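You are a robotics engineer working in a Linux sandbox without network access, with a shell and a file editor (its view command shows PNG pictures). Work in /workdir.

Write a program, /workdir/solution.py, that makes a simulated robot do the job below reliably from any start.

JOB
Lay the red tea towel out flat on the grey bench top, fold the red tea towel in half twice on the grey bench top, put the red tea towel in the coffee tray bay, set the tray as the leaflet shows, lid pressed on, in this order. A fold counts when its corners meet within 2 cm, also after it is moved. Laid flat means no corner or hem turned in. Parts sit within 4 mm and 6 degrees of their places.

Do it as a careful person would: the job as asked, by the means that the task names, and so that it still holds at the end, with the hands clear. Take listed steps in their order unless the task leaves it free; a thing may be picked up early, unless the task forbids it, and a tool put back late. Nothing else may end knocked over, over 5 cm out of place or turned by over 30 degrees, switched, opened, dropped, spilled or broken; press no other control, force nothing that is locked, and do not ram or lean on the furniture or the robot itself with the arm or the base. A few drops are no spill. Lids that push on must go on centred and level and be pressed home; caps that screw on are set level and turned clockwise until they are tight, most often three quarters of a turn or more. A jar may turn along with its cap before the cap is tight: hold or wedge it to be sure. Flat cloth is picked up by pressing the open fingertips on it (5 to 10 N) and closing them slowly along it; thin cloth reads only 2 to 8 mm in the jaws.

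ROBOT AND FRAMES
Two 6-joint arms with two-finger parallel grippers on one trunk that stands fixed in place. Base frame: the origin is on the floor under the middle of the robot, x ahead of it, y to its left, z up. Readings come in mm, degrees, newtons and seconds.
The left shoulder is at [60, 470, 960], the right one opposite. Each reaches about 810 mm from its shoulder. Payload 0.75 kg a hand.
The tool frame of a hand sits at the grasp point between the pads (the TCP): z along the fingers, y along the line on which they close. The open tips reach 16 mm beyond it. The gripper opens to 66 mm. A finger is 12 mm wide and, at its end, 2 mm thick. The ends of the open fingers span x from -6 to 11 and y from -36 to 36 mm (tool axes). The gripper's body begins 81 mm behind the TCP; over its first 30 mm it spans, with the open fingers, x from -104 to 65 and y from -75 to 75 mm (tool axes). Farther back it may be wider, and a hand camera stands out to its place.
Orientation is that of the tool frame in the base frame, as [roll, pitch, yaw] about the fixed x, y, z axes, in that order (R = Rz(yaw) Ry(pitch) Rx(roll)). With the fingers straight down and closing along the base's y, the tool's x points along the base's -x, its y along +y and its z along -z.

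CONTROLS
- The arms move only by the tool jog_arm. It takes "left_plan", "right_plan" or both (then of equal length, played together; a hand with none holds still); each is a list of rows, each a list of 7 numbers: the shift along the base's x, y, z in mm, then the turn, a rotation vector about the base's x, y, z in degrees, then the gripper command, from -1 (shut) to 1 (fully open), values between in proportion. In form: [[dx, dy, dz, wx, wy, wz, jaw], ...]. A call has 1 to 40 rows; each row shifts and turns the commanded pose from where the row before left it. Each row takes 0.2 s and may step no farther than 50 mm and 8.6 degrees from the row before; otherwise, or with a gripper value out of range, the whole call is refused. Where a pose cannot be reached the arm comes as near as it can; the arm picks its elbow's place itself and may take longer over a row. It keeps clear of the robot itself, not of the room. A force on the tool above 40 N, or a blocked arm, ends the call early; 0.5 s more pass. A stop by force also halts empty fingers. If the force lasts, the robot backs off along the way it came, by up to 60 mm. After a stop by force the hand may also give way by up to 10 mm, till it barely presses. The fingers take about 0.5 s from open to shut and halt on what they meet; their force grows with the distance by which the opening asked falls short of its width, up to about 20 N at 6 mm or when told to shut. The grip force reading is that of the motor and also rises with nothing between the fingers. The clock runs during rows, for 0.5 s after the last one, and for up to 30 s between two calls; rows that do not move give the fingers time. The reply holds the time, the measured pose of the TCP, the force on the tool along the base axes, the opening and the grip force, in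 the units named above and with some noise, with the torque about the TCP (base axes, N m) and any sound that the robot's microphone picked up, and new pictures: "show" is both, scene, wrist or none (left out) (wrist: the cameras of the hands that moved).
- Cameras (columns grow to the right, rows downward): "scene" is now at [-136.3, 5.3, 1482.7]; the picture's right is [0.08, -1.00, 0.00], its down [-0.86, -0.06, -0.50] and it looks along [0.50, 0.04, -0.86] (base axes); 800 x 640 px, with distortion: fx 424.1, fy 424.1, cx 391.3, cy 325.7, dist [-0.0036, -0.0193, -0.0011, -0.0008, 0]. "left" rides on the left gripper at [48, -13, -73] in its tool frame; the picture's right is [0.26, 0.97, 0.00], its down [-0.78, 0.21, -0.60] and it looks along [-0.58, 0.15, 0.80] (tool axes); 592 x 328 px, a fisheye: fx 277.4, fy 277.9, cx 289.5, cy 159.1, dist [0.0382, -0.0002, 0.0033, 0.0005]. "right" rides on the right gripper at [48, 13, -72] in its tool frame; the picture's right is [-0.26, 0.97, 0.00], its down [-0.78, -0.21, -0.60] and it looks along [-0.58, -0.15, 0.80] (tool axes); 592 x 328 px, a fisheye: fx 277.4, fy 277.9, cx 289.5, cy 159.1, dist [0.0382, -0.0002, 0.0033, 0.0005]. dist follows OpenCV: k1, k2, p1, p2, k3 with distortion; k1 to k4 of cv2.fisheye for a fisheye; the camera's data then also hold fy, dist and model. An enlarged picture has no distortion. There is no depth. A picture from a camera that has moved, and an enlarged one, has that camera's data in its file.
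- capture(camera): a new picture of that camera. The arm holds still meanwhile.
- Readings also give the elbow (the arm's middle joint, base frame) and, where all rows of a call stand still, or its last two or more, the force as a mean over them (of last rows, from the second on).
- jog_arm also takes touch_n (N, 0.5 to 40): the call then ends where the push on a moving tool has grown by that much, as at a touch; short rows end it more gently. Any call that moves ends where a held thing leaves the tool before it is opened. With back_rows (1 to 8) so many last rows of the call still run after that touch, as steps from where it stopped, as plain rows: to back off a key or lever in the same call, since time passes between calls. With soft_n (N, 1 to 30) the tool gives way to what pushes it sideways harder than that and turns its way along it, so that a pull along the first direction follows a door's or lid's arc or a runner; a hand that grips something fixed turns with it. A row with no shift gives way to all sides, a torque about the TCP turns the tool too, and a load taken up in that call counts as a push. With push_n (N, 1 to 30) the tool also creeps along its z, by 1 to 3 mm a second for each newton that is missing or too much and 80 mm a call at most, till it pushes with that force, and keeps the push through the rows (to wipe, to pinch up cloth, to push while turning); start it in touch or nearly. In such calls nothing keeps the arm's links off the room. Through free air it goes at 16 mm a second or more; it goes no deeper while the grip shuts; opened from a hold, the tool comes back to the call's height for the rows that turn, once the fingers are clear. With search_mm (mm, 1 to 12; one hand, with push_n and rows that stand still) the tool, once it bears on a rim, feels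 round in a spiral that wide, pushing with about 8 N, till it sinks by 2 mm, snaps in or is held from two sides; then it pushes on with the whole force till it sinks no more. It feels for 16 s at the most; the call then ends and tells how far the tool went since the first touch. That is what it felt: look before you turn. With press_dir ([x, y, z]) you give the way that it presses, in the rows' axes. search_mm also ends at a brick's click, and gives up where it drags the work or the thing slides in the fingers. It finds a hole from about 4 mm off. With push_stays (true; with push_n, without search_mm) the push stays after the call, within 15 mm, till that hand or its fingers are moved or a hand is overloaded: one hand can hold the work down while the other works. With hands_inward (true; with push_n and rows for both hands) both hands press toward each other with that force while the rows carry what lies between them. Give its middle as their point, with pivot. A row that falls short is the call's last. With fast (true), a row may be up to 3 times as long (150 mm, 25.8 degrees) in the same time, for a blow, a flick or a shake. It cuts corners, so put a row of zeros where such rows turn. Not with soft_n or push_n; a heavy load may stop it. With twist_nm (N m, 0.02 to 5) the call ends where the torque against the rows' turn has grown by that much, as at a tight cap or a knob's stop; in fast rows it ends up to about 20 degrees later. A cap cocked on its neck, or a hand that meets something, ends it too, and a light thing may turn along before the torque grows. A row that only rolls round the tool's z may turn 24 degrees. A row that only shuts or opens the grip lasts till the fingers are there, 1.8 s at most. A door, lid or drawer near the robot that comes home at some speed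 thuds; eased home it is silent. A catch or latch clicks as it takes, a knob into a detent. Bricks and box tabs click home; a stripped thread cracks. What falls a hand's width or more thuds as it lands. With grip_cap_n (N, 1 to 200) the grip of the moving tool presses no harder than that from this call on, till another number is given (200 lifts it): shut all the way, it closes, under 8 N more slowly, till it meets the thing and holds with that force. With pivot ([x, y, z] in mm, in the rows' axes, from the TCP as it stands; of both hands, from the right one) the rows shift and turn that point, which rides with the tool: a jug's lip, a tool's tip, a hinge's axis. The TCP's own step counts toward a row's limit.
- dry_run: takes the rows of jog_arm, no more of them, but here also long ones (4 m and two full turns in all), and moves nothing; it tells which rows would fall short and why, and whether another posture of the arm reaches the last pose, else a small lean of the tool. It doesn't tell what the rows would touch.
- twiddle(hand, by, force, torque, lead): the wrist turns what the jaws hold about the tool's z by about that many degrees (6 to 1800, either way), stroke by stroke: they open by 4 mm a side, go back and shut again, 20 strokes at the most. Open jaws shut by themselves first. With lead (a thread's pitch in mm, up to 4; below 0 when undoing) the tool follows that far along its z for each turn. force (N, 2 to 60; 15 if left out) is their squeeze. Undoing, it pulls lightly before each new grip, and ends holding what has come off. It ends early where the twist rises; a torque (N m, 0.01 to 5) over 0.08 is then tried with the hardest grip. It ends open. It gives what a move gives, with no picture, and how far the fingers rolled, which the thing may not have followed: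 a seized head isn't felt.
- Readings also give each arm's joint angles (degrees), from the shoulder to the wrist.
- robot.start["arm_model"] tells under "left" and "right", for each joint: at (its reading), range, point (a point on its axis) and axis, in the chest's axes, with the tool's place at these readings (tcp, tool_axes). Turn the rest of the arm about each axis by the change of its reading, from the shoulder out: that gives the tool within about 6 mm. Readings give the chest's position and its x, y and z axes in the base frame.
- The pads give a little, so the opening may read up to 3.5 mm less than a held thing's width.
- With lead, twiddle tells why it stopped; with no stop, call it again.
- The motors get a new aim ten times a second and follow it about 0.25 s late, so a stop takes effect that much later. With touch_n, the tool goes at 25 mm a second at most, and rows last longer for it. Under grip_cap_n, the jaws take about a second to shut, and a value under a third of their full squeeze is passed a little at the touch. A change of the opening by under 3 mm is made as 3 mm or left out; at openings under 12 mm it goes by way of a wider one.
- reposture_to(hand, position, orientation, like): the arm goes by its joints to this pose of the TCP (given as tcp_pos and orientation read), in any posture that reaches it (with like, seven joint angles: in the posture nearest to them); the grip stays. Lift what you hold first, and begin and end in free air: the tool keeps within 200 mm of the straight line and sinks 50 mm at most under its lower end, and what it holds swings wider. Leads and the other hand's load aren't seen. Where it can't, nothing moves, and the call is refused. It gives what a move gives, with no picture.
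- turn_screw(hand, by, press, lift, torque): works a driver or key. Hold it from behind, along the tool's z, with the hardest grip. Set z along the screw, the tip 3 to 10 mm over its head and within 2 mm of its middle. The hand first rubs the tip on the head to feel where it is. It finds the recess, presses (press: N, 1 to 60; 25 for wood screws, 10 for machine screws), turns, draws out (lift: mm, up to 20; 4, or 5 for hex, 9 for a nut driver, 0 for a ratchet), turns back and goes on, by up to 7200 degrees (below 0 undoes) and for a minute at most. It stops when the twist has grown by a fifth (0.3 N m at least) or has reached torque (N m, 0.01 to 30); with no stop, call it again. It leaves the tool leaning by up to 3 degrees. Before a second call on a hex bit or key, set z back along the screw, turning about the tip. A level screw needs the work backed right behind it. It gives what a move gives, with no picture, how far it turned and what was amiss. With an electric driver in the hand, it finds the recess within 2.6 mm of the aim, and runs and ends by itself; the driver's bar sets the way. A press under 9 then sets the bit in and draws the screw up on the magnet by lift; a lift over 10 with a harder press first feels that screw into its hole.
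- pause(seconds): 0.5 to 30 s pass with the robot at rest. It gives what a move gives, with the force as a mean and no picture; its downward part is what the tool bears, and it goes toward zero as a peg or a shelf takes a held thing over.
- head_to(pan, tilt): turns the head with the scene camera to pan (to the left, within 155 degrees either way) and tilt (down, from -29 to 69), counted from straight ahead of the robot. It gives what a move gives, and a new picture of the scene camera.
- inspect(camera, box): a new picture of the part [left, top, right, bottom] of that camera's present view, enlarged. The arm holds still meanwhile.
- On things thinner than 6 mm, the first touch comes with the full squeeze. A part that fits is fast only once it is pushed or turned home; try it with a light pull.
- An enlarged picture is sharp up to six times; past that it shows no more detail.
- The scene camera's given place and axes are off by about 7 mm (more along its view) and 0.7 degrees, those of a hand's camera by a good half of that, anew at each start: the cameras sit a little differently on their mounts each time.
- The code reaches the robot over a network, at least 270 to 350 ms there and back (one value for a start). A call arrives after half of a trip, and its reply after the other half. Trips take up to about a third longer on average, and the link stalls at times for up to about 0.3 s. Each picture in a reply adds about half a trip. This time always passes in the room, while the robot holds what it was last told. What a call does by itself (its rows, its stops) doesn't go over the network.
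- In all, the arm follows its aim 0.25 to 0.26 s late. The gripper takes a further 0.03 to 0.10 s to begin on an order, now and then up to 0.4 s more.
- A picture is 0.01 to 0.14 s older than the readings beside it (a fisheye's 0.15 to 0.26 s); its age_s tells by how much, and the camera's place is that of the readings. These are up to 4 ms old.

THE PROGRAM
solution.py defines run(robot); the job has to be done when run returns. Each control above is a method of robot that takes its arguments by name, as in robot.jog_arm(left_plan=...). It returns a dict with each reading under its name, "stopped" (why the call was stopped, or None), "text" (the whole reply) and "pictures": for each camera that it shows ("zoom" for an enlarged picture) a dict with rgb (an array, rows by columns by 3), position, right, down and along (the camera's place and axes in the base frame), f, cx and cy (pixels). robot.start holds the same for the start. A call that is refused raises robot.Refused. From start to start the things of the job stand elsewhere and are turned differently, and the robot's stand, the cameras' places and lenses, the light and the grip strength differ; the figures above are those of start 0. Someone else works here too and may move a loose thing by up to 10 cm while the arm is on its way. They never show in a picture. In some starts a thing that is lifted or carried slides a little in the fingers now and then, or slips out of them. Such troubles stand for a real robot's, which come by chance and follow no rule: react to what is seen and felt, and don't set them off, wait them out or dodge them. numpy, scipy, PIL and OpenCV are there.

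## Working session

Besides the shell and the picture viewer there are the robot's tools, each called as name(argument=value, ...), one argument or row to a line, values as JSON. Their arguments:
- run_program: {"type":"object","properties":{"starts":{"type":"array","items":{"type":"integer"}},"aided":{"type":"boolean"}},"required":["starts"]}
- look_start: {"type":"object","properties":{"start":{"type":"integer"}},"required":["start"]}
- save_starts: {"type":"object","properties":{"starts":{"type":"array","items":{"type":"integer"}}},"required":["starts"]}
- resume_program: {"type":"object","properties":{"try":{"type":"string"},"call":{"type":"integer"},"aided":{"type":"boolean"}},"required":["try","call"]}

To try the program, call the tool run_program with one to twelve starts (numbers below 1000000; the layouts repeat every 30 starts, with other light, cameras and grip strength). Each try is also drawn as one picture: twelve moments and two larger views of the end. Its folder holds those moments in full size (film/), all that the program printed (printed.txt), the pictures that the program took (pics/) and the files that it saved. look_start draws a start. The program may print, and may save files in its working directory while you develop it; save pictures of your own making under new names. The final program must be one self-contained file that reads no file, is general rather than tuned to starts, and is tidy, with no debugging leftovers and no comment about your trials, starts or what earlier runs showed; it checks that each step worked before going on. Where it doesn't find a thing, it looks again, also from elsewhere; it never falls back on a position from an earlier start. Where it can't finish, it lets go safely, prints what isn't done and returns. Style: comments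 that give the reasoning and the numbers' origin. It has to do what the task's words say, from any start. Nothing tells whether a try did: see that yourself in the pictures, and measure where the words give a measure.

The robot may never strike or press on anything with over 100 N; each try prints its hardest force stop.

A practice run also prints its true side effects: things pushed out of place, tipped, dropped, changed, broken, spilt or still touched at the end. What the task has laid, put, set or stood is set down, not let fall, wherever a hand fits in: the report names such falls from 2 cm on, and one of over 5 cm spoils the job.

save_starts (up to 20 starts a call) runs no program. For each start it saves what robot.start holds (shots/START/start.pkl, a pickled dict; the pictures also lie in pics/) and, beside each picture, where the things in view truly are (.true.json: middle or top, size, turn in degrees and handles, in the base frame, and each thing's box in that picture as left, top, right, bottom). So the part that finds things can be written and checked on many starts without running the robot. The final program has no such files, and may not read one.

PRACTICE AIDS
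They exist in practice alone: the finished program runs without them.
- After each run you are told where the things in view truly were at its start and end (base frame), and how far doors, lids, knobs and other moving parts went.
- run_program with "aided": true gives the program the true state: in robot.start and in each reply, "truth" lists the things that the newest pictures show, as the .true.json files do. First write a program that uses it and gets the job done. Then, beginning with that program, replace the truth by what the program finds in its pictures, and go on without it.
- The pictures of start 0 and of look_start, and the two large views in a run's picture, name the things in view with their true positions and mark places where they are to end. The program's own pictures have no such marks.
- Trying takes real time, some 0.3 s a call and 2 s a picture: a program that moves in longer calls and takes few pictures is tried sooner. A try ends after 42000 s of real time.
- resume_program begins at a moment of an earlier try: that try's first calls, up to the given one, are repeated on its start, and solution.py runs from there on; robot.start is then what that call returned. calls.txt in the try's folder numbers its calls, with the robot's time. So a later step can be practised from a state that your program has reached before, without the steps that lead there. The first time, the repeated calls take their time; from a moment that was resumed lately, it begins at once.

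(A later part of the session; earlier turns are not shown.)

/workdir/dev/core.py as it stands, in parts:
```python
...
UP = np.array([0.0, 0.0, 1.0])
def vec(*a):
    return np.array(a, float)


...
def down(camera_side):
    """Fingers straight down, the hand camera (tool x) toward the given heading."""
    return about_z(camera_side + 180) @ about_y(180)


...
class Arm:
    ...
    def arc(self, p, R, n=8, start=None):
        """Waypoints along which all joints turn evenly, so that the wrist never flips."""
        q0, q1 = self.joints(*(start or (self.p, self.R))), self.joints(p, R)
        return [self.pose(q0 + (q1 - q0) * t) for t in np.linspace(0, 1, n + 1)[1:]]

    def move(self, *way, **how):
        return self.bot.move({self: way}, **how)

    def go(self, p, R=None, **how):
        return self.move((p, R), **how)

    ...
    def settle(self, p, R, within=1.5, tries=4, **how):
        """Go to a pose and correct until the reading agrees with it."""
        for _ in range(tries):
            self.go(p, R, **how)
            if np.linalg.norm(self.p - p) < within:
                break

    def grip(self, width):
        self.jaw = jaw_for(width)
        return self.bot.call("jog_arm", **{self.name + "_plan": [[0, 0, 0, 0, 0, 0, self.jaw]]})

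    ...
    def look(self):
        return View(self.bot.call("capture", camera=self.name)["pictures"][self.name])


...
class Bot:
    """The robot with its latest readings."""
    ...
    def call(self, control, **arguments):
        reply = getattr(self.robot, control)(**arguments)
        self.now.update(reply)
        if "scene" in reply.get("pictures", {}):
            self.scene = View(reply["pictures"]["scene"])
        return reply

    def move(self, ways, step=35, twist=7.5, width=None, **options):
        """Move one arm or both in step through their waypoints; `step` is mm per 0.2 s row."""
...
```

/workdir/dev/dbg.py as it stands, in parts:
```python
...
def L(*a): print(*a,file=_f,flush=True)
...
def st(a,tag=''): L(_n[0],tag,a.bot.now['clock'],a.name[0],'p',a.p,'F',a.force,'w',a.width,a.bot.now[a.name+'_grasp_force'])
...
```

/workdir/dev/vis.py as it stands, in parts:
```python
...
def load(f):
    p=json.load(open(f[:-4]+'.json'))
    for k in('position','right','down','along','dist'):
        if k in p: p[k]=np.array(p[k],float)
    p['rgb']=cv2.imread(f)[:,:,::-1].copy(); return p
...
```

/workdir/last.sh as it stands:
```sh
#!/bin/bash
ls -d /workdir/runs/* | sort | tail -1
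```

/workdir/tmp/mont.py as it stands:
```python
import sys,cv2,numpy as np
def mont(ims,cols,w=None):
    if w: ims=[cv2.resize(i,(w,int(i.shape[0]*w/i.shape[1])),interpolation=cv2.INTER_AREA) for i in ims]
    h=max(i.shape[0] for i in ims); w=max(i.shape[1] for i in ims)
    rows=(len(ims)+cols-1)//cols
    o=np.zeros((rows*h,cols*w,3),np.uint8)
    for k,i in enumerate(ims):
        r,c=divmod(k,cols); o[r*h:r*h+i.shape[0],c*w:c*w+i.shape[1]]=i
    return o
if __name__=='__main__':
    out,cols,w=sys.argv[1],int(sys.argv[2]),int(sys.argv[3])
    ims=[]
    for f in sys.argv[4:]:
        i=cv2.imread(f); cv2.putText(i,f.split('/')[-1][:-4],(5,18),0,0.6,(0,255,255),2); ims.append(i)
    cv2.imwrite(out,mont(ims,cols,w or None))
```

View /workdir/tmp/m.png

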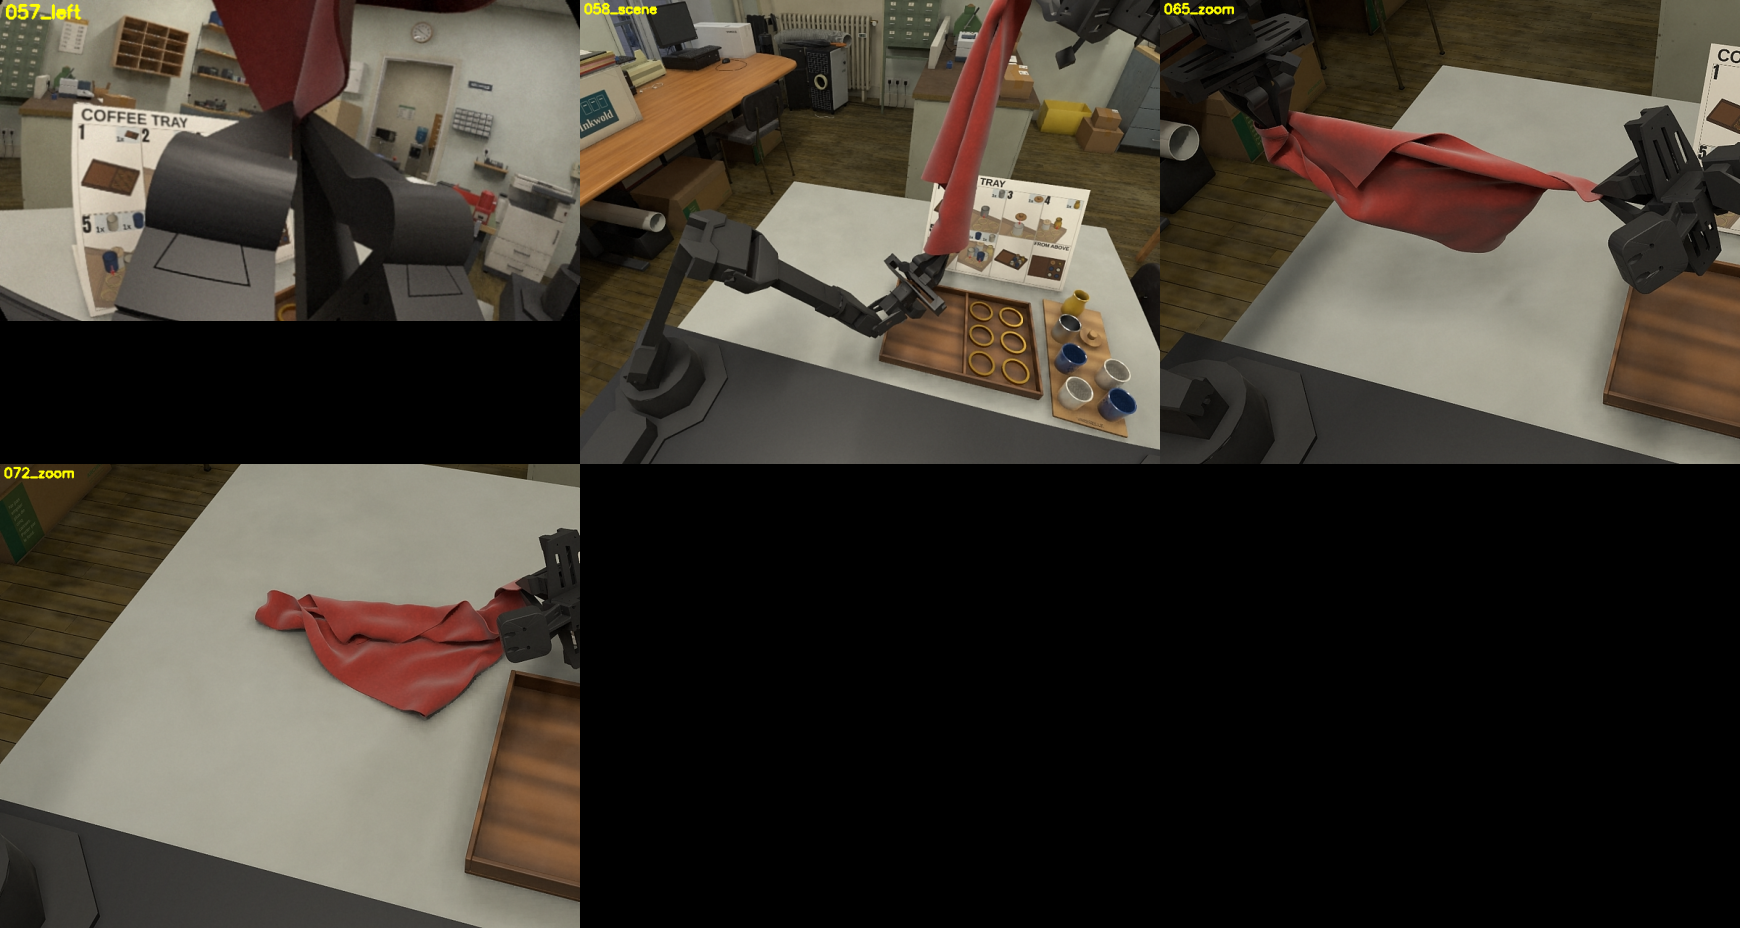

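```bash
cd /workdir; wc -l dev/*.py; cat b.sh show.sh
```

```text
  299 dev/core.py
   19 dev/dbg.py
    3 dev/e.py
  163 dev/lib0.py
  150 dev/towel.py
   46 dev/vis.py
    5 dev/wrap.py
  685 total
#!/bin/bash
cd /workdir; cat "$@" > solution.py && python3 -m py_compile solution.py && echo built
#!/bin/bash
# show.sh cols width [skip]: logs and montage of the newest run(s)
cd /workdir; n=$(./last.sh | xargs basename | cut -d_ -f1); fs=""
for d in runs/${n}_*; do echo "== $d"; [ -z "$Q" ] && cat $d/log.txt; cat $d/printed.txt | tail -15; fs="$fs $(ls $d/pics/*${K:-}.png | tail -n +${3:-5})"; done
python3 tmp/mont.py tmp/m.png $1 $2 $fs
```

```bash
cd /workdir; cat dev/core.py
```

```text
import cv2
import numpy as np
from scipy import ndimage
from scipy.optimize import least_squares
from scipy.spatial.transform import Rotation

# ---------------------------------------------------------------------------
# Geometry (mm, degrees, base frame)
# ---------------------------------------------------------------------------

UP = np.array([0.0, 0.0, 1.0])


def vec(*a):
    return np.array(a, float)


def unit(v):
    v = np.asarray(v, float)
    return v / (np.linalg.norm(v) + 1e-12)


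def flat(v):
    return vec(v[0], v[1], 0)


def at_height(p, z):
    return vec(p[0], p[1], z)


def dist(a, b):
    """Distance as seen from above."""
    return float(np.hypot(a[0] - b[0], a[1] - b[1]))


def heading(v):
    return float(np.degrees(np.arctan2(v[1], v[0])))


def toward(deg):
    return vec(np.cos(np.radians(deg)), np.sin(np.radians(deg)), 0)


def wrap(deg):
    return (deg + 180) % 360 - 180


def turn(axis, deg):
    return Rotation.from_rotvec(unit(axis) * deg, degrees=True).as_matrix()


def about_y(deg):
    return turn([0, 1, 0], deg)


def about_z(deg):
    return turn(UP, deg)


def rotation_vector(R):
    return Rotation.from_matrix(R).as_rotvec(degrees=True)


def between(R0, R1, t):
    return Rotation.from_rotvec(rotation_vector(R1 @ R0.T) * t, degrees=True).as_matrix() @ R0


def down(camera_side):
    """Fingers straight down, the hand camera (tool x) toward the given heading."""
    return about_z(camera_side + 180) @ about_y(180)


def leaning(R, way, deg):
    """R with the fingertips swung toward the horizontal direction `way`."""
    return turn(np.cross(flat(way), UP), deg) @ R


# ---------------------------------------------------------------------------
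# Cameras
# ---------------------------------------------------------------------------

class View:
    """One picture with the geometry of the camera that took it."""

    def __init__(self, pic):
        self.rgb = np.ascontiguousarray(pic["rgb"])
        self.position = np.array(pic["position"], float)
        self.axes = np.column_stack([pic["right"], pic["down"], pic["along"]]).astype(float)
        self.f = vec(pic["f"], pic.get("fy", pic["f"]))
        self.centre = vec(pic["cx"], pic["cy"])
        self.k = np.array(pic.get("dist", np.zeros(5)), float)
        self.fisheye = pic.get("model") == "fisheye"

    def _bend(self, xy):
        x, y = xy[..., 0], xy[..., 1]
        k1, k2, p1, p2, k3 = self.k
        r2 = x * x + y * y
        s = 1 + r2 * (k1 + r2 * (k2 + r2 * k3))
        return np.stack([x * s + 2 * p1 * x * y + p2 * (r2 + 2 * x * x),
                         y * s + p1 * (r2 + 2 * y * y) + 2 * p2 * x * y], -1)

    def _spread(self, t):
        return 1 + sum(k * t ** (2 * i + 2) for i, k in enumerate(self.k))

    def pixel(self, points):
        d = (np.asarray(points, float) - self.position) @ self.axes
        if self.fisheye:
            r = np.hypot(d[..., 0], d[..., 1]) + 1e-9
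            t = np.arctan2(r, d[..., 2])
            xy = d[..., :2] * (t * self._spread(t) / r)[..., None]
        else:
            xy = self._bend(d[..., :2] / np.maximum(d[..., 2:], 1e-3))
        return self.centre + self.f * xy

    def ray(self, uv):
        seen = (np.asarray(uv, float) - self.centre) / self.f
        if self.fisheye:
            r = np.linalg.norm(seen, axis=-1, keepdims=True) + 1e-9
            t = r
            for _ in range(6):
                t = r / self._spread(t)
            d = np.concatenate([seen / r * np.sin(t), np.cos(t)], -1)
        else:
            xy = seen
            for _ in range(6):
                xy = xy + seen - self._bend(xy)
            d = np.concatenate([xy, np.ones_like(xy[..., :1])], -1)
            d /= np.linalg.norm(d, axis=-1, keepdims=True)
        return d @ self.axes.T

    def on_level(self, uv, z):
        d = self.ray(uv)
        return self.position + d * ((z - self.position[2]) / np.minimum(d[..., 2], -1e-3))[..., None]


# ---------------------------------------------------------------------------
# Arms
# ---------------------------------------------------------------------------

# Link lengths and the upper arm's crank, as robot.start["arm_model"] gives them.
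UPPER_ARM, FOREARM, HAND, CRANK = 305.9, 300.0, 200.0, 11.31
TIP = 16.0          # the fingertips reach this far beyond the TCP
FULL_WIDTH = 66.0
# Half the play that friction leaves between aim and reading in waist, shoulder and elbow.
PLAY = vec(0.25, 0.58, 0.48)


class Arm:
    """One arm. Every move is planned from the measured pose, with the joints' play taken up."""

    def __init__(self, bot, name):
        self.bot, self.name = bot, name
        self.side = 1 if name == "left" else -1
        self.shoulder = vec(60, 470 * self.side, 960)
        self.slack = np.zeros(3)    # the side of its play on which each joint rests, -1 to 1
        self.press = 0.0            # how far the command lies below a surface that the hand bears on
        self.jaw = 1.0 if self.width > 30 else -1.0

    p = property(lambda self: np.array(self.bot.now[self.name + "_tcp_pos"], float))
    R = property(lambda self: Rotation.from_euler("xyz", self.bot.now[self.name + "_orientation"], degrees=True).as_matrix())
    width = property(lambda self: self.bot.now[self.name + "_gripper_width"])
    force = property(lambda self: np.array(self.bot.now[self.name + "_ft_force"], float))

    def bearing(self, p):
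        return heading(np.asarray(p) - self.shoulder)

    def radial(self, p, pitch, roll=0):
        """The tool in the arm's own plane: pitch 0 is level, 90 down; roll 0 has the camera below."""
        return about_z(self.bearing(p)) @ about_y(90 + pitch) @ about_z(roll)

    def joints(self, p, R):
        """Waist, shoulder, elbow, forearm roll, wrist pitch and wrist roll for a pose."""
        w = p - HAND * R[:, 2] - self.shoulder
        d = min(np.linalg.norm(w), UPPER_ARM + FOREARM - 0.01)
        lift = np.degrees(np.arccos((UPPER_ARM ** 2 + d * d - FOREARM ** 2) / (2 * UPPER_ARM * d)))
        bend = np.degrees(np.arccos((d * d - UPPER_ARM ** 2 - FOREARM ** 2) / (2 * UPPER_ARM * FOREARM)))
        waist = heading(w)
        shoulder = np.degrees(np.arctan2(np.hypot(w[0], w[1]), w[2])) - lift - CRANK
        M = (about_z(waist) @ about_y(shoulder + bend + CRANK)).T @ R
        pitch, roll = np.degrees(np.arccos(np.clip(M[2, 2], -1, 1))), heading(M[:, 2])
        N = (about_z(roll) @ about_y(pitch)).T @ M
        return vec(waist, shoulder, bend + CRANK, roll, pitch, heading(N[:, 0]))

    def pose(self, q):
        waist = about_z(q[0])
        fore = waist @ about_y(q[1] + q[2])
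        R = fore @ about_z(q[3]) @ about_y(q[4]) @ about_z(q[5])
        upper = waist @ about_y(q[1] + CRANK)
        return self.shoulder + UPPER_ARM * upper[:, 2] + FOREARM * fore[:, 2] + HAND * R[:, 2], R

    def reaches(self, p, R):
        """True with a few degrees in hand at the shoulder (70), elbow and wrist (126, 175) limits."""
        q = self.joints(p, R)
        return q[1] < 66 and q[2] > 28 and abs(q[3]) < 168 and 8 < q[4] < 121 and abs(q[5]) < 168

    def _aim(self, p, R, slack):
        """The command that brings the arm to rest at a pose, given its sag and its play."""
        q = self.joints(p, R)
        q[:3] += vec(0, -0.0022 * dist(p, self.shoulder), -0.5) + PLAY * slack
        return self.pose(q)

    def aims(self, way):
        """Commands for the present pose and for each (p, R) of a way."""
        p0, R0 = self.p, self.R
        out = [self._aim(p0 - self.press * UP, R0, self.slack)]
        self.press = 0.0
        for p, R in way:
            p, R = np.asarray(p, float), R0 if R is None else R
            t = 1 - min(1.0, 15 / (np.linalg.norm(p - p0) + 1e-6))
            change = (self.joints(p, R) - self.joints(p0 + (p - p0) * t, between(R0, R, t)))[:3]
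            self.slack = np.where(np.abs(change) > 0.09, np.sign(change), self.slack)
            out.append(self._aim(p, R, self.slack))
            p0, R0 = p, R
        return out

    def arc(self, p, R, n=8, start=None):
        """Waypoints along which all joints turn evenly, so that the wrist never flips."""
        q0, q1 = self.joints(*(start or (self.p, self.R))), self.joints(p, R)
        return [self.pose(q0 + (q1 - q0) * t) for t in np.linspace(0, 1, n + 1)[1:]]

    def move(self, *way, **how):
        return self.bot.move({self: way}, **how)

    def go(self, p, R=None, **how):
        return self.move((p, R), **how)

    def bear(self, p, R, **how):
        """Aim at a pose below a surface: the soft arm then presses with about 1.3 N for each mm."""
        reply = self.go(p, R, **how)
        self.press = 0.0 if reply["stopped"] else max(0.0, self.p[2] - p[2])
        return reply

    def settle(self, p, R, within=1.5, tries=4, **how):
        """Go to a pose and correct until the reading agrees with it."""
        for _ in range(tries):
            self.go(p, R, **how)
            if np.linalg.norm(self.p - p) < within:
                break

    def grip(self, width):
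        self.jaw = jaw_for(width)
        return self.bot.call("jog_arm", **{self.name + "_plan": [[0, 0, 0, 0, 0, 0, self.jaw]]})

    def swing(self, p, R, **how):
        return self.move(*self.arc(p, R), **how)

    def look(self):
        return View(self.bot.call("capture", camera=self.name)["pictures"][self.name])


def jaw_for(width):
    return float(np.clip(2 * width / FULL_WIDTH - 1, -1, 1))


class Bot:
    """The robot with its latest readings."""

    def __init__(self, robot):
        self.robot = robot
        self.now = dict(robot.start)
        self.scene = View(robot.start["pictures"]["scene"]) if "scene" in robot.start.get("pictures", {}) else None
        self.left, self.right = Arm(self, "left"), Arm(self, "right")

    def call(self, control, **arguments):
        reply = getattr(self.robot, control)(**arguments)
        self.now.update(reply)
        if "scene" in reply.get("pictures", {}):
            self.scene = View(reply["pictures"]["scene"])
        return reply

    def move(self, ways, step=35, twist=7.5, width=None, **options):
        """Move one arm or both in step through their waypoints; `step` is mm per 0.2 s row."""
        aims = {arm: arm.aims(way) for arm, way in ways.items()}
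        plans = {arm: [] for arm in ways}
        for i in range(len(next(iter(ways.values())))):
            legs = {arm: np.concatenate([a[i + 1][0] - a[i][0], rotation_vector(a[i + 1][1] @ a[i][1].T)])
                    for arm, a in aims.items()}
            n = int(np.ceil(max(max(np.linalg.norm(leg[:3]) / step, np.linalg.norm(leg[3:]) / twist, 1)
                                for leg in legs.values())))
            for arm, leg in legs.items():
                if width is not None:
                    arm.jaw = jaw_for(width)
                plans[arm] += [(leg / n).tolist() + [arm.jaw]] * n
        for first in range(0, len(next(iter(plans.values()))), 40):
            reply = self.call("jog_arm", **{arm.name + "_plan": rows[first:first + 40] for arm, rows in plans.items()},
                              **options)
            if reply["stopped"]:
                break
        return reply

    def zoom(self, point, size):
        """An enlarged picture, `size` scene pixels wide, around a point."""
        rows, columns = self.scene.rgb.shape[:2]
        half = np.minimum(vec(size, 0.8 * size), vec(columns, rows)) / 2
        middle = np.clip(self.scene.pixel(point), half, vec(columns, rows) - half)
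        box = [int(a) for a in (*(middle - half), *(middle + half))]
        return View(self.call("inspect", camera="scene", box=box)["pictures"]["zoom"])
```

```bash
cd /workdir; cat dev/towel.py dev/dbg.py dev/wrap.py dev/e.py
```

```text
# ---------------------------------------------------------------------------
# The towel
# ---------------------------------------------------------------------------

BENCH = 740.0
HELD = 0.8


def red(view):
    """Red cloth: green and blue both far under red and close to each other, unlike wood."""
    r, g, b = np.moveaxis(cv2.GaussianBlur(view.rgb, (0, 0), 0.8).astype(np.float32) + 4, -1, 0)
    mask = (r - g > 0.17 * r) & (np.abs(g - b) < 0.33 * (r - g)) & (r > 35)
    return cv2.morphologyEx(mask.astype(np.uint8), cv2.MORPH_OPEN, np.ones((3, 3), np.uint8))


def outlines(mask, least=150):
    """Outlines of the patches of a mask, the largest first."""
    found = cv2.findContours(mask, cv2.RETR_EXTERNAL, cv2.CHAIN_APPROX_NONE)[0]
    return [c[:, 0].astype(float) for c in sorted(found, key=cv2.contourArea, reverse=True)
            if cv2.contourArea(c) >= least]


def meet(origins, rays):
    """The point nearest to some rays, and by how much the farthest of them misses it."""
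    across = [np.eye(3) - np.outer(d, d) for d in rays]
    point = np.linalg.solve(sum(across), sum(A @ o for A, o in zip(across, origins)))
    return point, max(np.linalg.norm(A @ (point - o)) for A, o in zip(across, origins))


def hanging_outline(view, plumb):
    """The outline of the hanging towel, on the upright plane through `plumb` that faces the camera."""
    facing = unit(flat(plumb - view.position))
    for outline in outlines(red(view)):
        d = view.ray(outline)
        points = view.position + d * ((plumb - view.position) @ facing / np.maximum(d @ facing, 0.05))[:, None]
        if np.hypot(*(points - plumb)[:, :2].T).min() < 90:
            return points
    return None


def lowest(points):
    return points[points[:, 2] < points[:, 2].min() + 1].mean(0)


def pinch(arm, spot, R, width=48, z=BENCH + 1):
    """Press the open fingertips on the cloth and close them slowly along it."""
    tcp = at_height(spot, z) - TIP * R[:, 2]
    arm.move((at_height(arm.p, max(arm.p[2], 830)), None), width=width)
    arm.move(*arm.arc(tcp + 70 * UP, R), (tcp + 25 * UP, R))
    arm.go(tcp + 8 * UP, R, step=12)
    rows = [[0, 0, 0, 0, 0, 0, float(j)] for j in [arm.jaw] * 7 + list(np.linspace(arm.jaw, -1, 7)[1:]) + [-1]]
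    arm.bot.call("jog_arm", left_plan=rows, push_n=6, press_dir=[0, 0, -1])
    arm.jaw = -1.0; st(arm,'pinched')
    return arm.width > HELD


def hold_pose(arm):
    p = vec(350, 30 * arm.side, 1480)
    return p, arm.radial(p, -15)


def catch_pose(arm, p):
    return about_z(20 * arm.side) @ arm.radial(p, -25, 180)


def wait_pose(arm):
    p = at_height(arm.shoulder + 420 * toward(-38 * arm.side), 1150)
    return p, catch_pose(arm, p)


def catch(bot, arm, holder):
    """Take the lowest corner of the hanging towel."""
    plumb = holder.p
    bot.call("pause", seconds=1)
    points = hanging_outline(bot.zoom(at_height(plumb, 1130), 380), plumb)
    tip = at_height(plumb, lowest(points)[2]); L('scene tip',lowest(points))
    R = catch_pose(arm, tip)
    ahead = unit(flat(R[:, 2]))
    across = np.cross(UP, ahead)
    origins, rays = [], []
    for side in (-1, 1):
        arm.go(tip - 105 * ahead + 55 * side * across, R, width=FULL_WIDTH)
        view = arm.look()
        origins.append(view.position)
        rays.append(unit(lowest(hanging_outline(view, tip)) - view.position))
    tip, miss = meet(origins, rays)
    C=corners(bot); L('tip',tip,'miss %.1f'%miss,'true',C[np.argmin(C[:,2])],'length %.0f'%(plumb[2]-tip[2]))
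    arm.go(tip - 50 * ahead - 22 * UP, R)
    points = hanging_outline(arm.look(), tip)
    low = lowest(points)
    band = points[(np.abs(points[:, 2] - low[2] - 22) < 3) & (np.hypot(*(points - low)[:, :2].T) < 70)] @ across
    grasp = low + across * ((band.min() + band.max()) / 2 - low @ across) + 20 * UP - 4 * ahead
    L('low',low,'width %.0f'%np.ptp(band),'grasp',grasp)
    arm.move((grasp - 45 * UP - 30 * ahead, R), (grasp - 45 * UP, R), (grasp - 15 * UP, R), step=20)
    arm.go(grasp, R, step=8); arm.look()
    arm.grip(0); st(arm,'caught'); arm.look(); C=corners(bot); L('  corner in tool',(C[np.argmin(C[:,2])]-arm.p)@arm.R)
    if arm.width > HELD:
        return plumb[2] - tip[2]
    arm.grip(FULL_WIDTH)
    arm.go(tip - 105 * ahead - 30 * UP, R)
    return None


def hand_over(bot, giver, taker):
    """The taker, who holds the low corner, comes up; the giver comes down and lets go."""
    high, low = vec(360, 110 * giver.side, 1300), vec(360, 110 * taker.side, 1200)
    bot.move({giver: giver.arc(high, giver.radial(high, 15)), taker: taker.arc(low, taker.radial(low, 35, 60 * taker.side))})
    giver.grip(FULL_WIDTH)
    back = giver.p - 90 * toward(giver.bearing(high))
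    giver.go(back)
    bot.move({giver: giver.arc(*wait_pose(giver)), taker: taker.arc(*hold_pose(taker))})


def corner_pose(arm, p, pitch):
    return p, arm.radial(p, pitch, -90)


def draw_taut(bot, most):
    """Part the hands along y until the cloth pulls back; returns their distance with a little slack."""
    left = bot.left
    p, R = left.p, left.R
    left.go(p + vec(0, 12, 0), R, step=12)
    left.go(at_height(vec(p[0], bot.right.p[1] + most, 0), p[2]), R, step=5, touch_n=6)
    span = left.p[1] - bot.right.p[1]; st(left,'taut %.0f'%span); st(bot.right)
    return span


def lay_triangle(bot):
    left, right = bot.left, bot.right
    y = 100
    R = down(-100)
    mid = {right: vec(340, -30, 1230), left: vec(340, 200, 1230)}
    bot.move({left: left.arc(mid[left], left.radial(mid[left], 40)), right: right.arc(*corner_pose(right, mid[right], 35))})
    bot.move({left: left.arc(vec(325, y + 380, 1080), R), right: right.arc(*corner_pose(right, vec(325, y, 1080), 30))})
    span = draw_taut(bot, 480) - 8
    bot.zoom(vec(325,300,950),420); pt(bot,'taut')
    path = [(325, 1080), (325, 985), (350, 950), (440, 870), (520, 810), (545, 785)]
    bot.move({left: [(vec(x, y + span, z), R) for x, z in path],
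              right: [corner_pose(right, vec(x, y, max(z, 860)), 28) for x, z in path]}, step=15)
    st(left,'laid'); st(right); pt(bot)
    left.grip(30)
    left.move((left.p + vec(0, 40, 10), R), (left.p + vec(0, 40, 100), R))
    park(left)


def park(arm):
    p = vec(300, 720 * arm.side, 1050)
    arm.swing(p, down(arm.bearing(p) + 180))


import pickle
np.set_printoptions(precision=1,suppress=True,linewidth=170)
_f=open('log.txt','w'); _n=[0]
def L(*a): print(*a,file=_f,flush=True)
_call=Bot.call
def _c(self,control,**k):
    r=_call(self,control,**k); _n[0]+=1
    if r.get('stopped'): L('   STOP',_n[0],r['stopped'][:100])
    for l in r['text'].split('\n'):
        if 'sound' in l or 'short' in l: L('   ',_n[0],l[:140])
    return r
Bot.call=_c
def st(a,tag=''): L(_n[0],tag,a.bot.now['clock'],a.name[0],'p',a.p,'F',a.force,'w',a.width,a.bot.now[a.name+'_grasp_force'])
def towel(b):
    t=[x for x in b.now.get('truth',[]) if x['name']=='red tea towel']
    return t[0] if t else None
def pt(b,tag=''):
    t=towel(b); L(_n[0],tag,'towel',t and (np.array(t['own_corners']).astype(int).tolist(),t['top_z'],t['lies_open']))
def corners(b): return np.array(towel(b)['own_corners'],float)
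_run=run
def run(robot):
    try: _run(robot)
    except Exception:
        import traceback; L(traceback.format_exc()[-900:])
def run(robot):
    b=Bot(robot); l,r=b.left,b.right; b.call('capture',camera='scene')
    lay_triangle(b); b.zoom(vec(430,350,740),330); pt(b)
```

```bash
cd /workdir; ls shots/2 shots/2/pics; python3 -c "
import json,glob
d=json.load(open(glob.glob('shots/2/pics/*scene*.true.json')[0]))
for t in (d if isinstance(d,list) else d.get('things',d)): print(str(t)[:420])
"; cat runs/023_start2/solution.py | tail -45
```

```text
shots/2:
pics
start.pkl

shots/2/pics:
000_left.json
000_left.png
000_left.true.json
000_right.json
000_right.png
000_right.true.json
000_scene.json
000_scene.png
000_scene.true.json
{'name': 'red tea towel', 'centre': [332.0, 327.0, 761.0], 'corners': [[397.0, 400.0, 780.0], [248.0, 415.0, 741.0], [266.0, 219.0, 751.0], [341.0, 194.0, 741.0]], 'top_z': 804.0, 'own_corners': [[353.0, 397.0, 743.0], [428.0, 305.0, 763.0], [341.0, 194.0, 741.0], [248.0, 415.0, 741.0]], 'lies_open': 0.26, 'box': [170, 327, 298, 415]}
{'name': 'grey bench top', 'top': [575.0, 10.0, 740.0], 'size': [1230.0, 790.0], 'yaw': -90.0}
{'name': 'coffee tray bay', 'top': [395.0, -17.0, 745.0], 'size': [186.0, 240.0], 'yaw': -90.0}
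{'name': 'espresso cup', 'centre': [280.0, -345.0, 777.0], 'size': [54.0, 53.0, 58.0], 'yaw': -94.0, 'tilt': 0, 'foot_top_z': [748.0, 806.0], 'box': [570, 373, 610, 413]}
{'name': 'espresso cup', 'centre': [364.0, -351.0, 777.0], 'size': [54.0, 53.0, 58.0], 'yaw': -94.0, 'tilt': 0, 'foot_top_z': [748.0, 806.0], 'box': [563, 335, 600, 374]}
{'name': 'espresso cup', 'centre': [275.0, -429.0, 777.0], 'size': [54.0, 53.0, 58.0], 'yaw': -94.0, 'tilt': 0, 'foot_top_z': [748.0, 806.0], 'box': [615, 376, 660, 417]}
{'name': 'espresso cup', 'centre': [345.0, -438.0, 777.0], 'size': [54.0, 53.0, 58.0], 'yaw': 4.0, 'tilt': 0, 'foot_top_z': [748.0, 806.0], 'box': [610, 345, 650, 383]}
{'name': 'sugar pot', 'centre': [448.0, -356.0, 779.0], 'size': [51.0, 50.0, 62.0], 'yaw': -94.0, 'tilt': 0, 'foot_top_z': [748.0, 810.0], 'box': [557, 302, 591, 340]}
{'name': 'milk flask', 'centre': [535.0, -395.0, 786.0], 'size': [49.0, 48.0, 75.0], 'yaw': 73.0, 'tilt': 0, 'foot_top_z': [748.0, 823.0], 'box': [566, 270, 598, 305]}
{'name': 'sugar pot lid', 'centre': [455.0, -427.0, 762.0], 'size': [53.0, 53.0, 29.0], 'yaw': 178.0, 'tilt': 0, 'foot_top_z': [748.0, 777.0], 'box': [590, 315, 617, 337]}
{'name': 'coffee tray', 'centre': [395.0, -100.0, 755.0], 'size': [370.0, 256.0, 30.0], 'yaw': -90.0, 'tilt': 0, 'foot_top_z': [740.0, 770.0], 'box': [349, 293, 555, 410]}
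{'name': 'crockery board', 'centre': [397.0, -395.0, 744.0], 'size': [150.0, 330.0, 8.0], 'yaw': -94.0, 'tilt': 0, 'foot_top_z': [740.0, 748.0], 'box': [544, 289, 654, 431]}
{'name': 'leaflet', 'centre': [705.0, -180.0, 873.0], 'size': [420.0, 193.0, 265.0], 'yaw': -90.0, 'tilt': 0, 'foot_top_z': [740.0, 1005.0], 'box': [386, 133, 582, 277]}
    giver.go(back)
    bot.move({giver: giver.arc(*wait_pose(giver)), taker: taker.arc(*hold_pose(taker))})


import pickle
np.set_printoptions(precision=1,suppress=True,linewidth=170)
_f=open('log.txt','w'); _n=[0]
def L(*a): print(*a,file=_f,flush=True)
_call=Bot.call
def _c(self,control,**k):
    r=_call(self,control,**k); _n[0]+=1
    if r.get('stopped'): L('   STOP',_n[0],r['stopped'][:100])
    for l in r['text'].split('\n'):
        if 'sound' in l or 'short' in l: L('   ',_n[0],l[:140])
    return r
Bot.call=_c
def st(a,tag=''): L(_n[0],tag,a.bot.now['clock'],a.name[0],'p',a.p,'F',a.force,'w',a.width,a.bot.now[a.name+'_grasp_force'])
def towel(b):
    t=[x for x in b.now.get('truth',[]) if x['name']=='red tea towel']
    return t[0] if t else None
def pt(b,tag=''):
    t=towel(b); L(_n[0],tag,'towel',t and (np.array(t['own_corners']).astype(int).tolist(),t['top_z'],t['lies_open']))
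def corners(b): return np.array(towel(b)['own_corners'],float)
def run(robot):
    b=Bot(robot); l,r=b.left,b.right
    b.call('head_to',pan=15,tilt=42)
    r.move(*r.arc(*wait_pose(r)),width=66); L(b.now["right_joint angles"],r.joints(*wait_pose(r)))
    c=np.array(towel(b)['centre'])
    for k in range(4):
        if pinch(l,c+[0,20*k,0],down(l.bearing(c)+180+45*k)):
            l.go(at_height(c,1000),step=25); st(l,'lifted')
            if l.width>HELD: break
    l.move(*l.arc(vec(350,280,1350),l.radial(vec(350,280,1350),10)),step=30); l.move(*l.arc(*hold_pose(l)),step=25); st(l,'hold'); pt(b)
    holder,other=l,r
    for k in range(7):
        n=catch(b,other,holder)
        if n is None: continue
        if n>430: break
        hand_over(b,holder,other); holder,other=other,holder; st(holder,'hold'); L(b.now['left_joint angles'],b.now['right_joint angles']); pt(b)
    L('DONE',_n[0],holder.name)
_run=run
def run(robot):
    try: _run(robot)
    except Exception:
        import traceback; L(traceback.format_exc()[-900:])
```

View /workdir/start0/pics/000_scene.png

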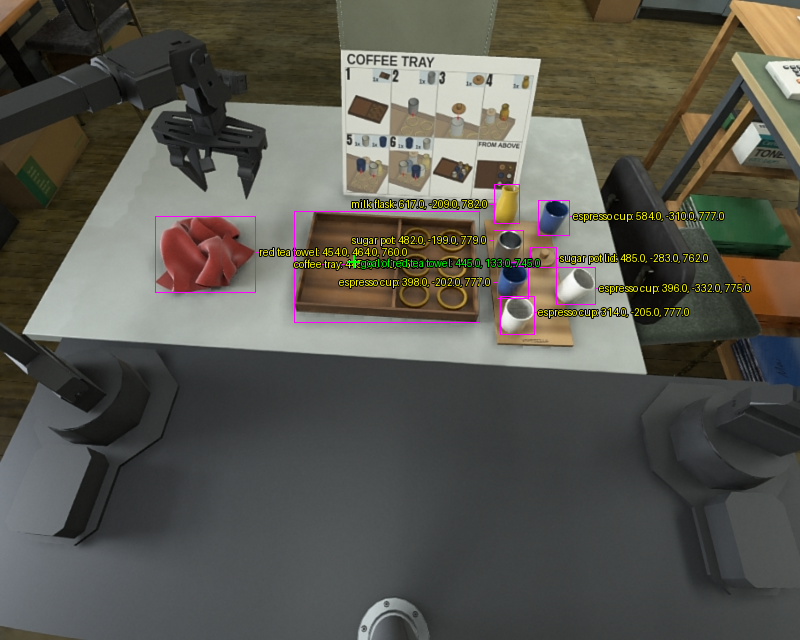

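```bash
cd /workdir
cat > dev/e.py <<'E'
def thing(b,n): return [x for x in b.now['truth'] if x['name']==n][0]
def run(robot):
    b=Bot(robot); l,r=b.left,b.right
    t=np.array(thing(b,'coffee tray')['centre'])
    g=vec(t[0],t[1]+181,772); R=down(180)
    l.move(*l.arc(g+80*UP,R),width=40); l.settle(g+25*UP,R); l.look(); l.go(g,R,step=12); l.grip(0); st(l,'gripped')
    for k in range(3):
        l.go(l.p+vec(0,20,0),R,step=10); st(l,'pulled')
    b.call('capture',camera='scene'); L(thing(b,'coffee tray'))
    l.go(g,R,step=10); st(l,'back')
    l.grip(40); l.go(l.p+80*UP)
    b.call('capture',camera='scene'); L(thing(b,'coffee tray'))
E
./b.sh dev/core.py dev/towel.py dev/dbg.py dev/e.py dev/wrap.py
```

```text
built
```

run_program(
  starts=[2],
  aided=true,
)

```text
start 2: the program ran to its end; ended at 18 s after 13 calls; force stops 0; side effects: none; picture: runs/025_start2/film.png
truly, at the start (base frame, mm): red tea towel middle [332.0, 327.0, 761.0], its own corners [[353.0, 397.0, 743.0], [428.0, 305.0, 763.0], [341.0, 194.0, 741.0], [248.0, 415.0, 741.0]], 26% lying open; grey bench top top [575.0, 10.0, 740.0], turned -90.0 degrees; coffee tray bay top [395.0, -17.0, 745.0], turned -90.0 degrees; espresso cup middle [280.0, -345.0, 777.0], turned -94.0 degrees; espresso cup middle [364.0, -351.0, 777.0], turned -94.0 degrees; espresso cup middle [275.0, -429.0, 777.0], turned -94.0 degrees; espresso cup middle [345.0, -438.0, 777.0], turned 4.0 degrees; sugar pot middle [448.0, -356.0, 779.0], turned -94.0 degrees; milk flask middle [535.0, -395.0, 786.0], turned 73.0 degrees; sugar pot lid middle [455.0, -427.0, 762.0], turned 178.0 degrees; coffee tray middle [395.0, -100.0, 755.0], turned -90.0 degrees; crockery board middle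 [397.0, -395.0, 744.0], turned -94.0 degrees; leaflet middle [705.0, -180.0, 873.0], turned -90.0 degrees
truly, at the end (base frame, mm): red tea towel middle [332.0, 327.0, 761.0], its own corners [[353.0, 397.0, 743.0], [428.0, 305.0, 763.0], [341.0, 194.0, 741.0], [248.0, 415.0, 741.0]], 26% lying open; grey bench top top [575.0, 10.0, 740.0], turned -90.0 degrees; coffee tray bay top [398.0, 5.0, 745.0], turned -92.0 degrees; espresso cup middle [280.0, -345.0, 777.0], turned -94.0 degrees; espresso cup middle [364.0, -351.0, 777.0], turned -94.0 degrees; espresso cup middle [275.0, -429.0, 777.0], turned -94.0 degrees; espresso cup middle [345.0, -438.0, 777.0], turned 4.0 degrees; sugar pot middle [448.0, -356.0, 779.0], turned -94.0 degrees; milk flask middle [535.0, -395.0, 786.0], turned 73.0 degrees; sugar pot lid middle [455.0, -427.0, 762.0], turned 178.0 degrees; coffee tray middle [396.0, -78.0, 755.0], turned -92.0 degrees; leaflet middle [705.0, -180.0, 873.0], turned -90.0 degrees; crockery board middle [397.0, -395.0, 744.0], turned -94.0 degrees
```

```bash
cd /workdir; ./show.sh 3 500 4
```

```text
== runs/025_start2
5 gripped 7.8 l p [394.6  78.9 771. ] F [-0.8  0.1  4.6] w 5.9 27.1
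6 pulled 9.2 l p [390.5  91.2 770.9] F [ 3.6 -8.5 -3.1] w 5.9 26.9
7 pulled 10.8 l p [388.7 112.  771.1] F [ 2.8 -7.3 -5.1] w 5.9 26.4
8 pulled 12.3 l p [388.7 130.4 771. ] F [ 2.1 -8.2 -1.7] w 5.9 27.2
{'name': 'coffee tray', 'centre': [387.0, -46.0, 755.0], 'size': [370.0, 256.0, 30.0], 'yaw': -91.0, 'tilt': 0, 'foot_top_z': [740.0, 770.0]}
10 back 14.8 l p [408.6 106.2 769.2] F [-6.  11.7  1.5] w 6.6 26.8
{'name': 'coffee tray', 'centre': [396.0, -78.0, 755.0], 'size': [370.0, 256.0, 30.0], 'yaw': -92.0, 'tilt': 0, 'foot_top_z': [740.0, 770.0]}
```

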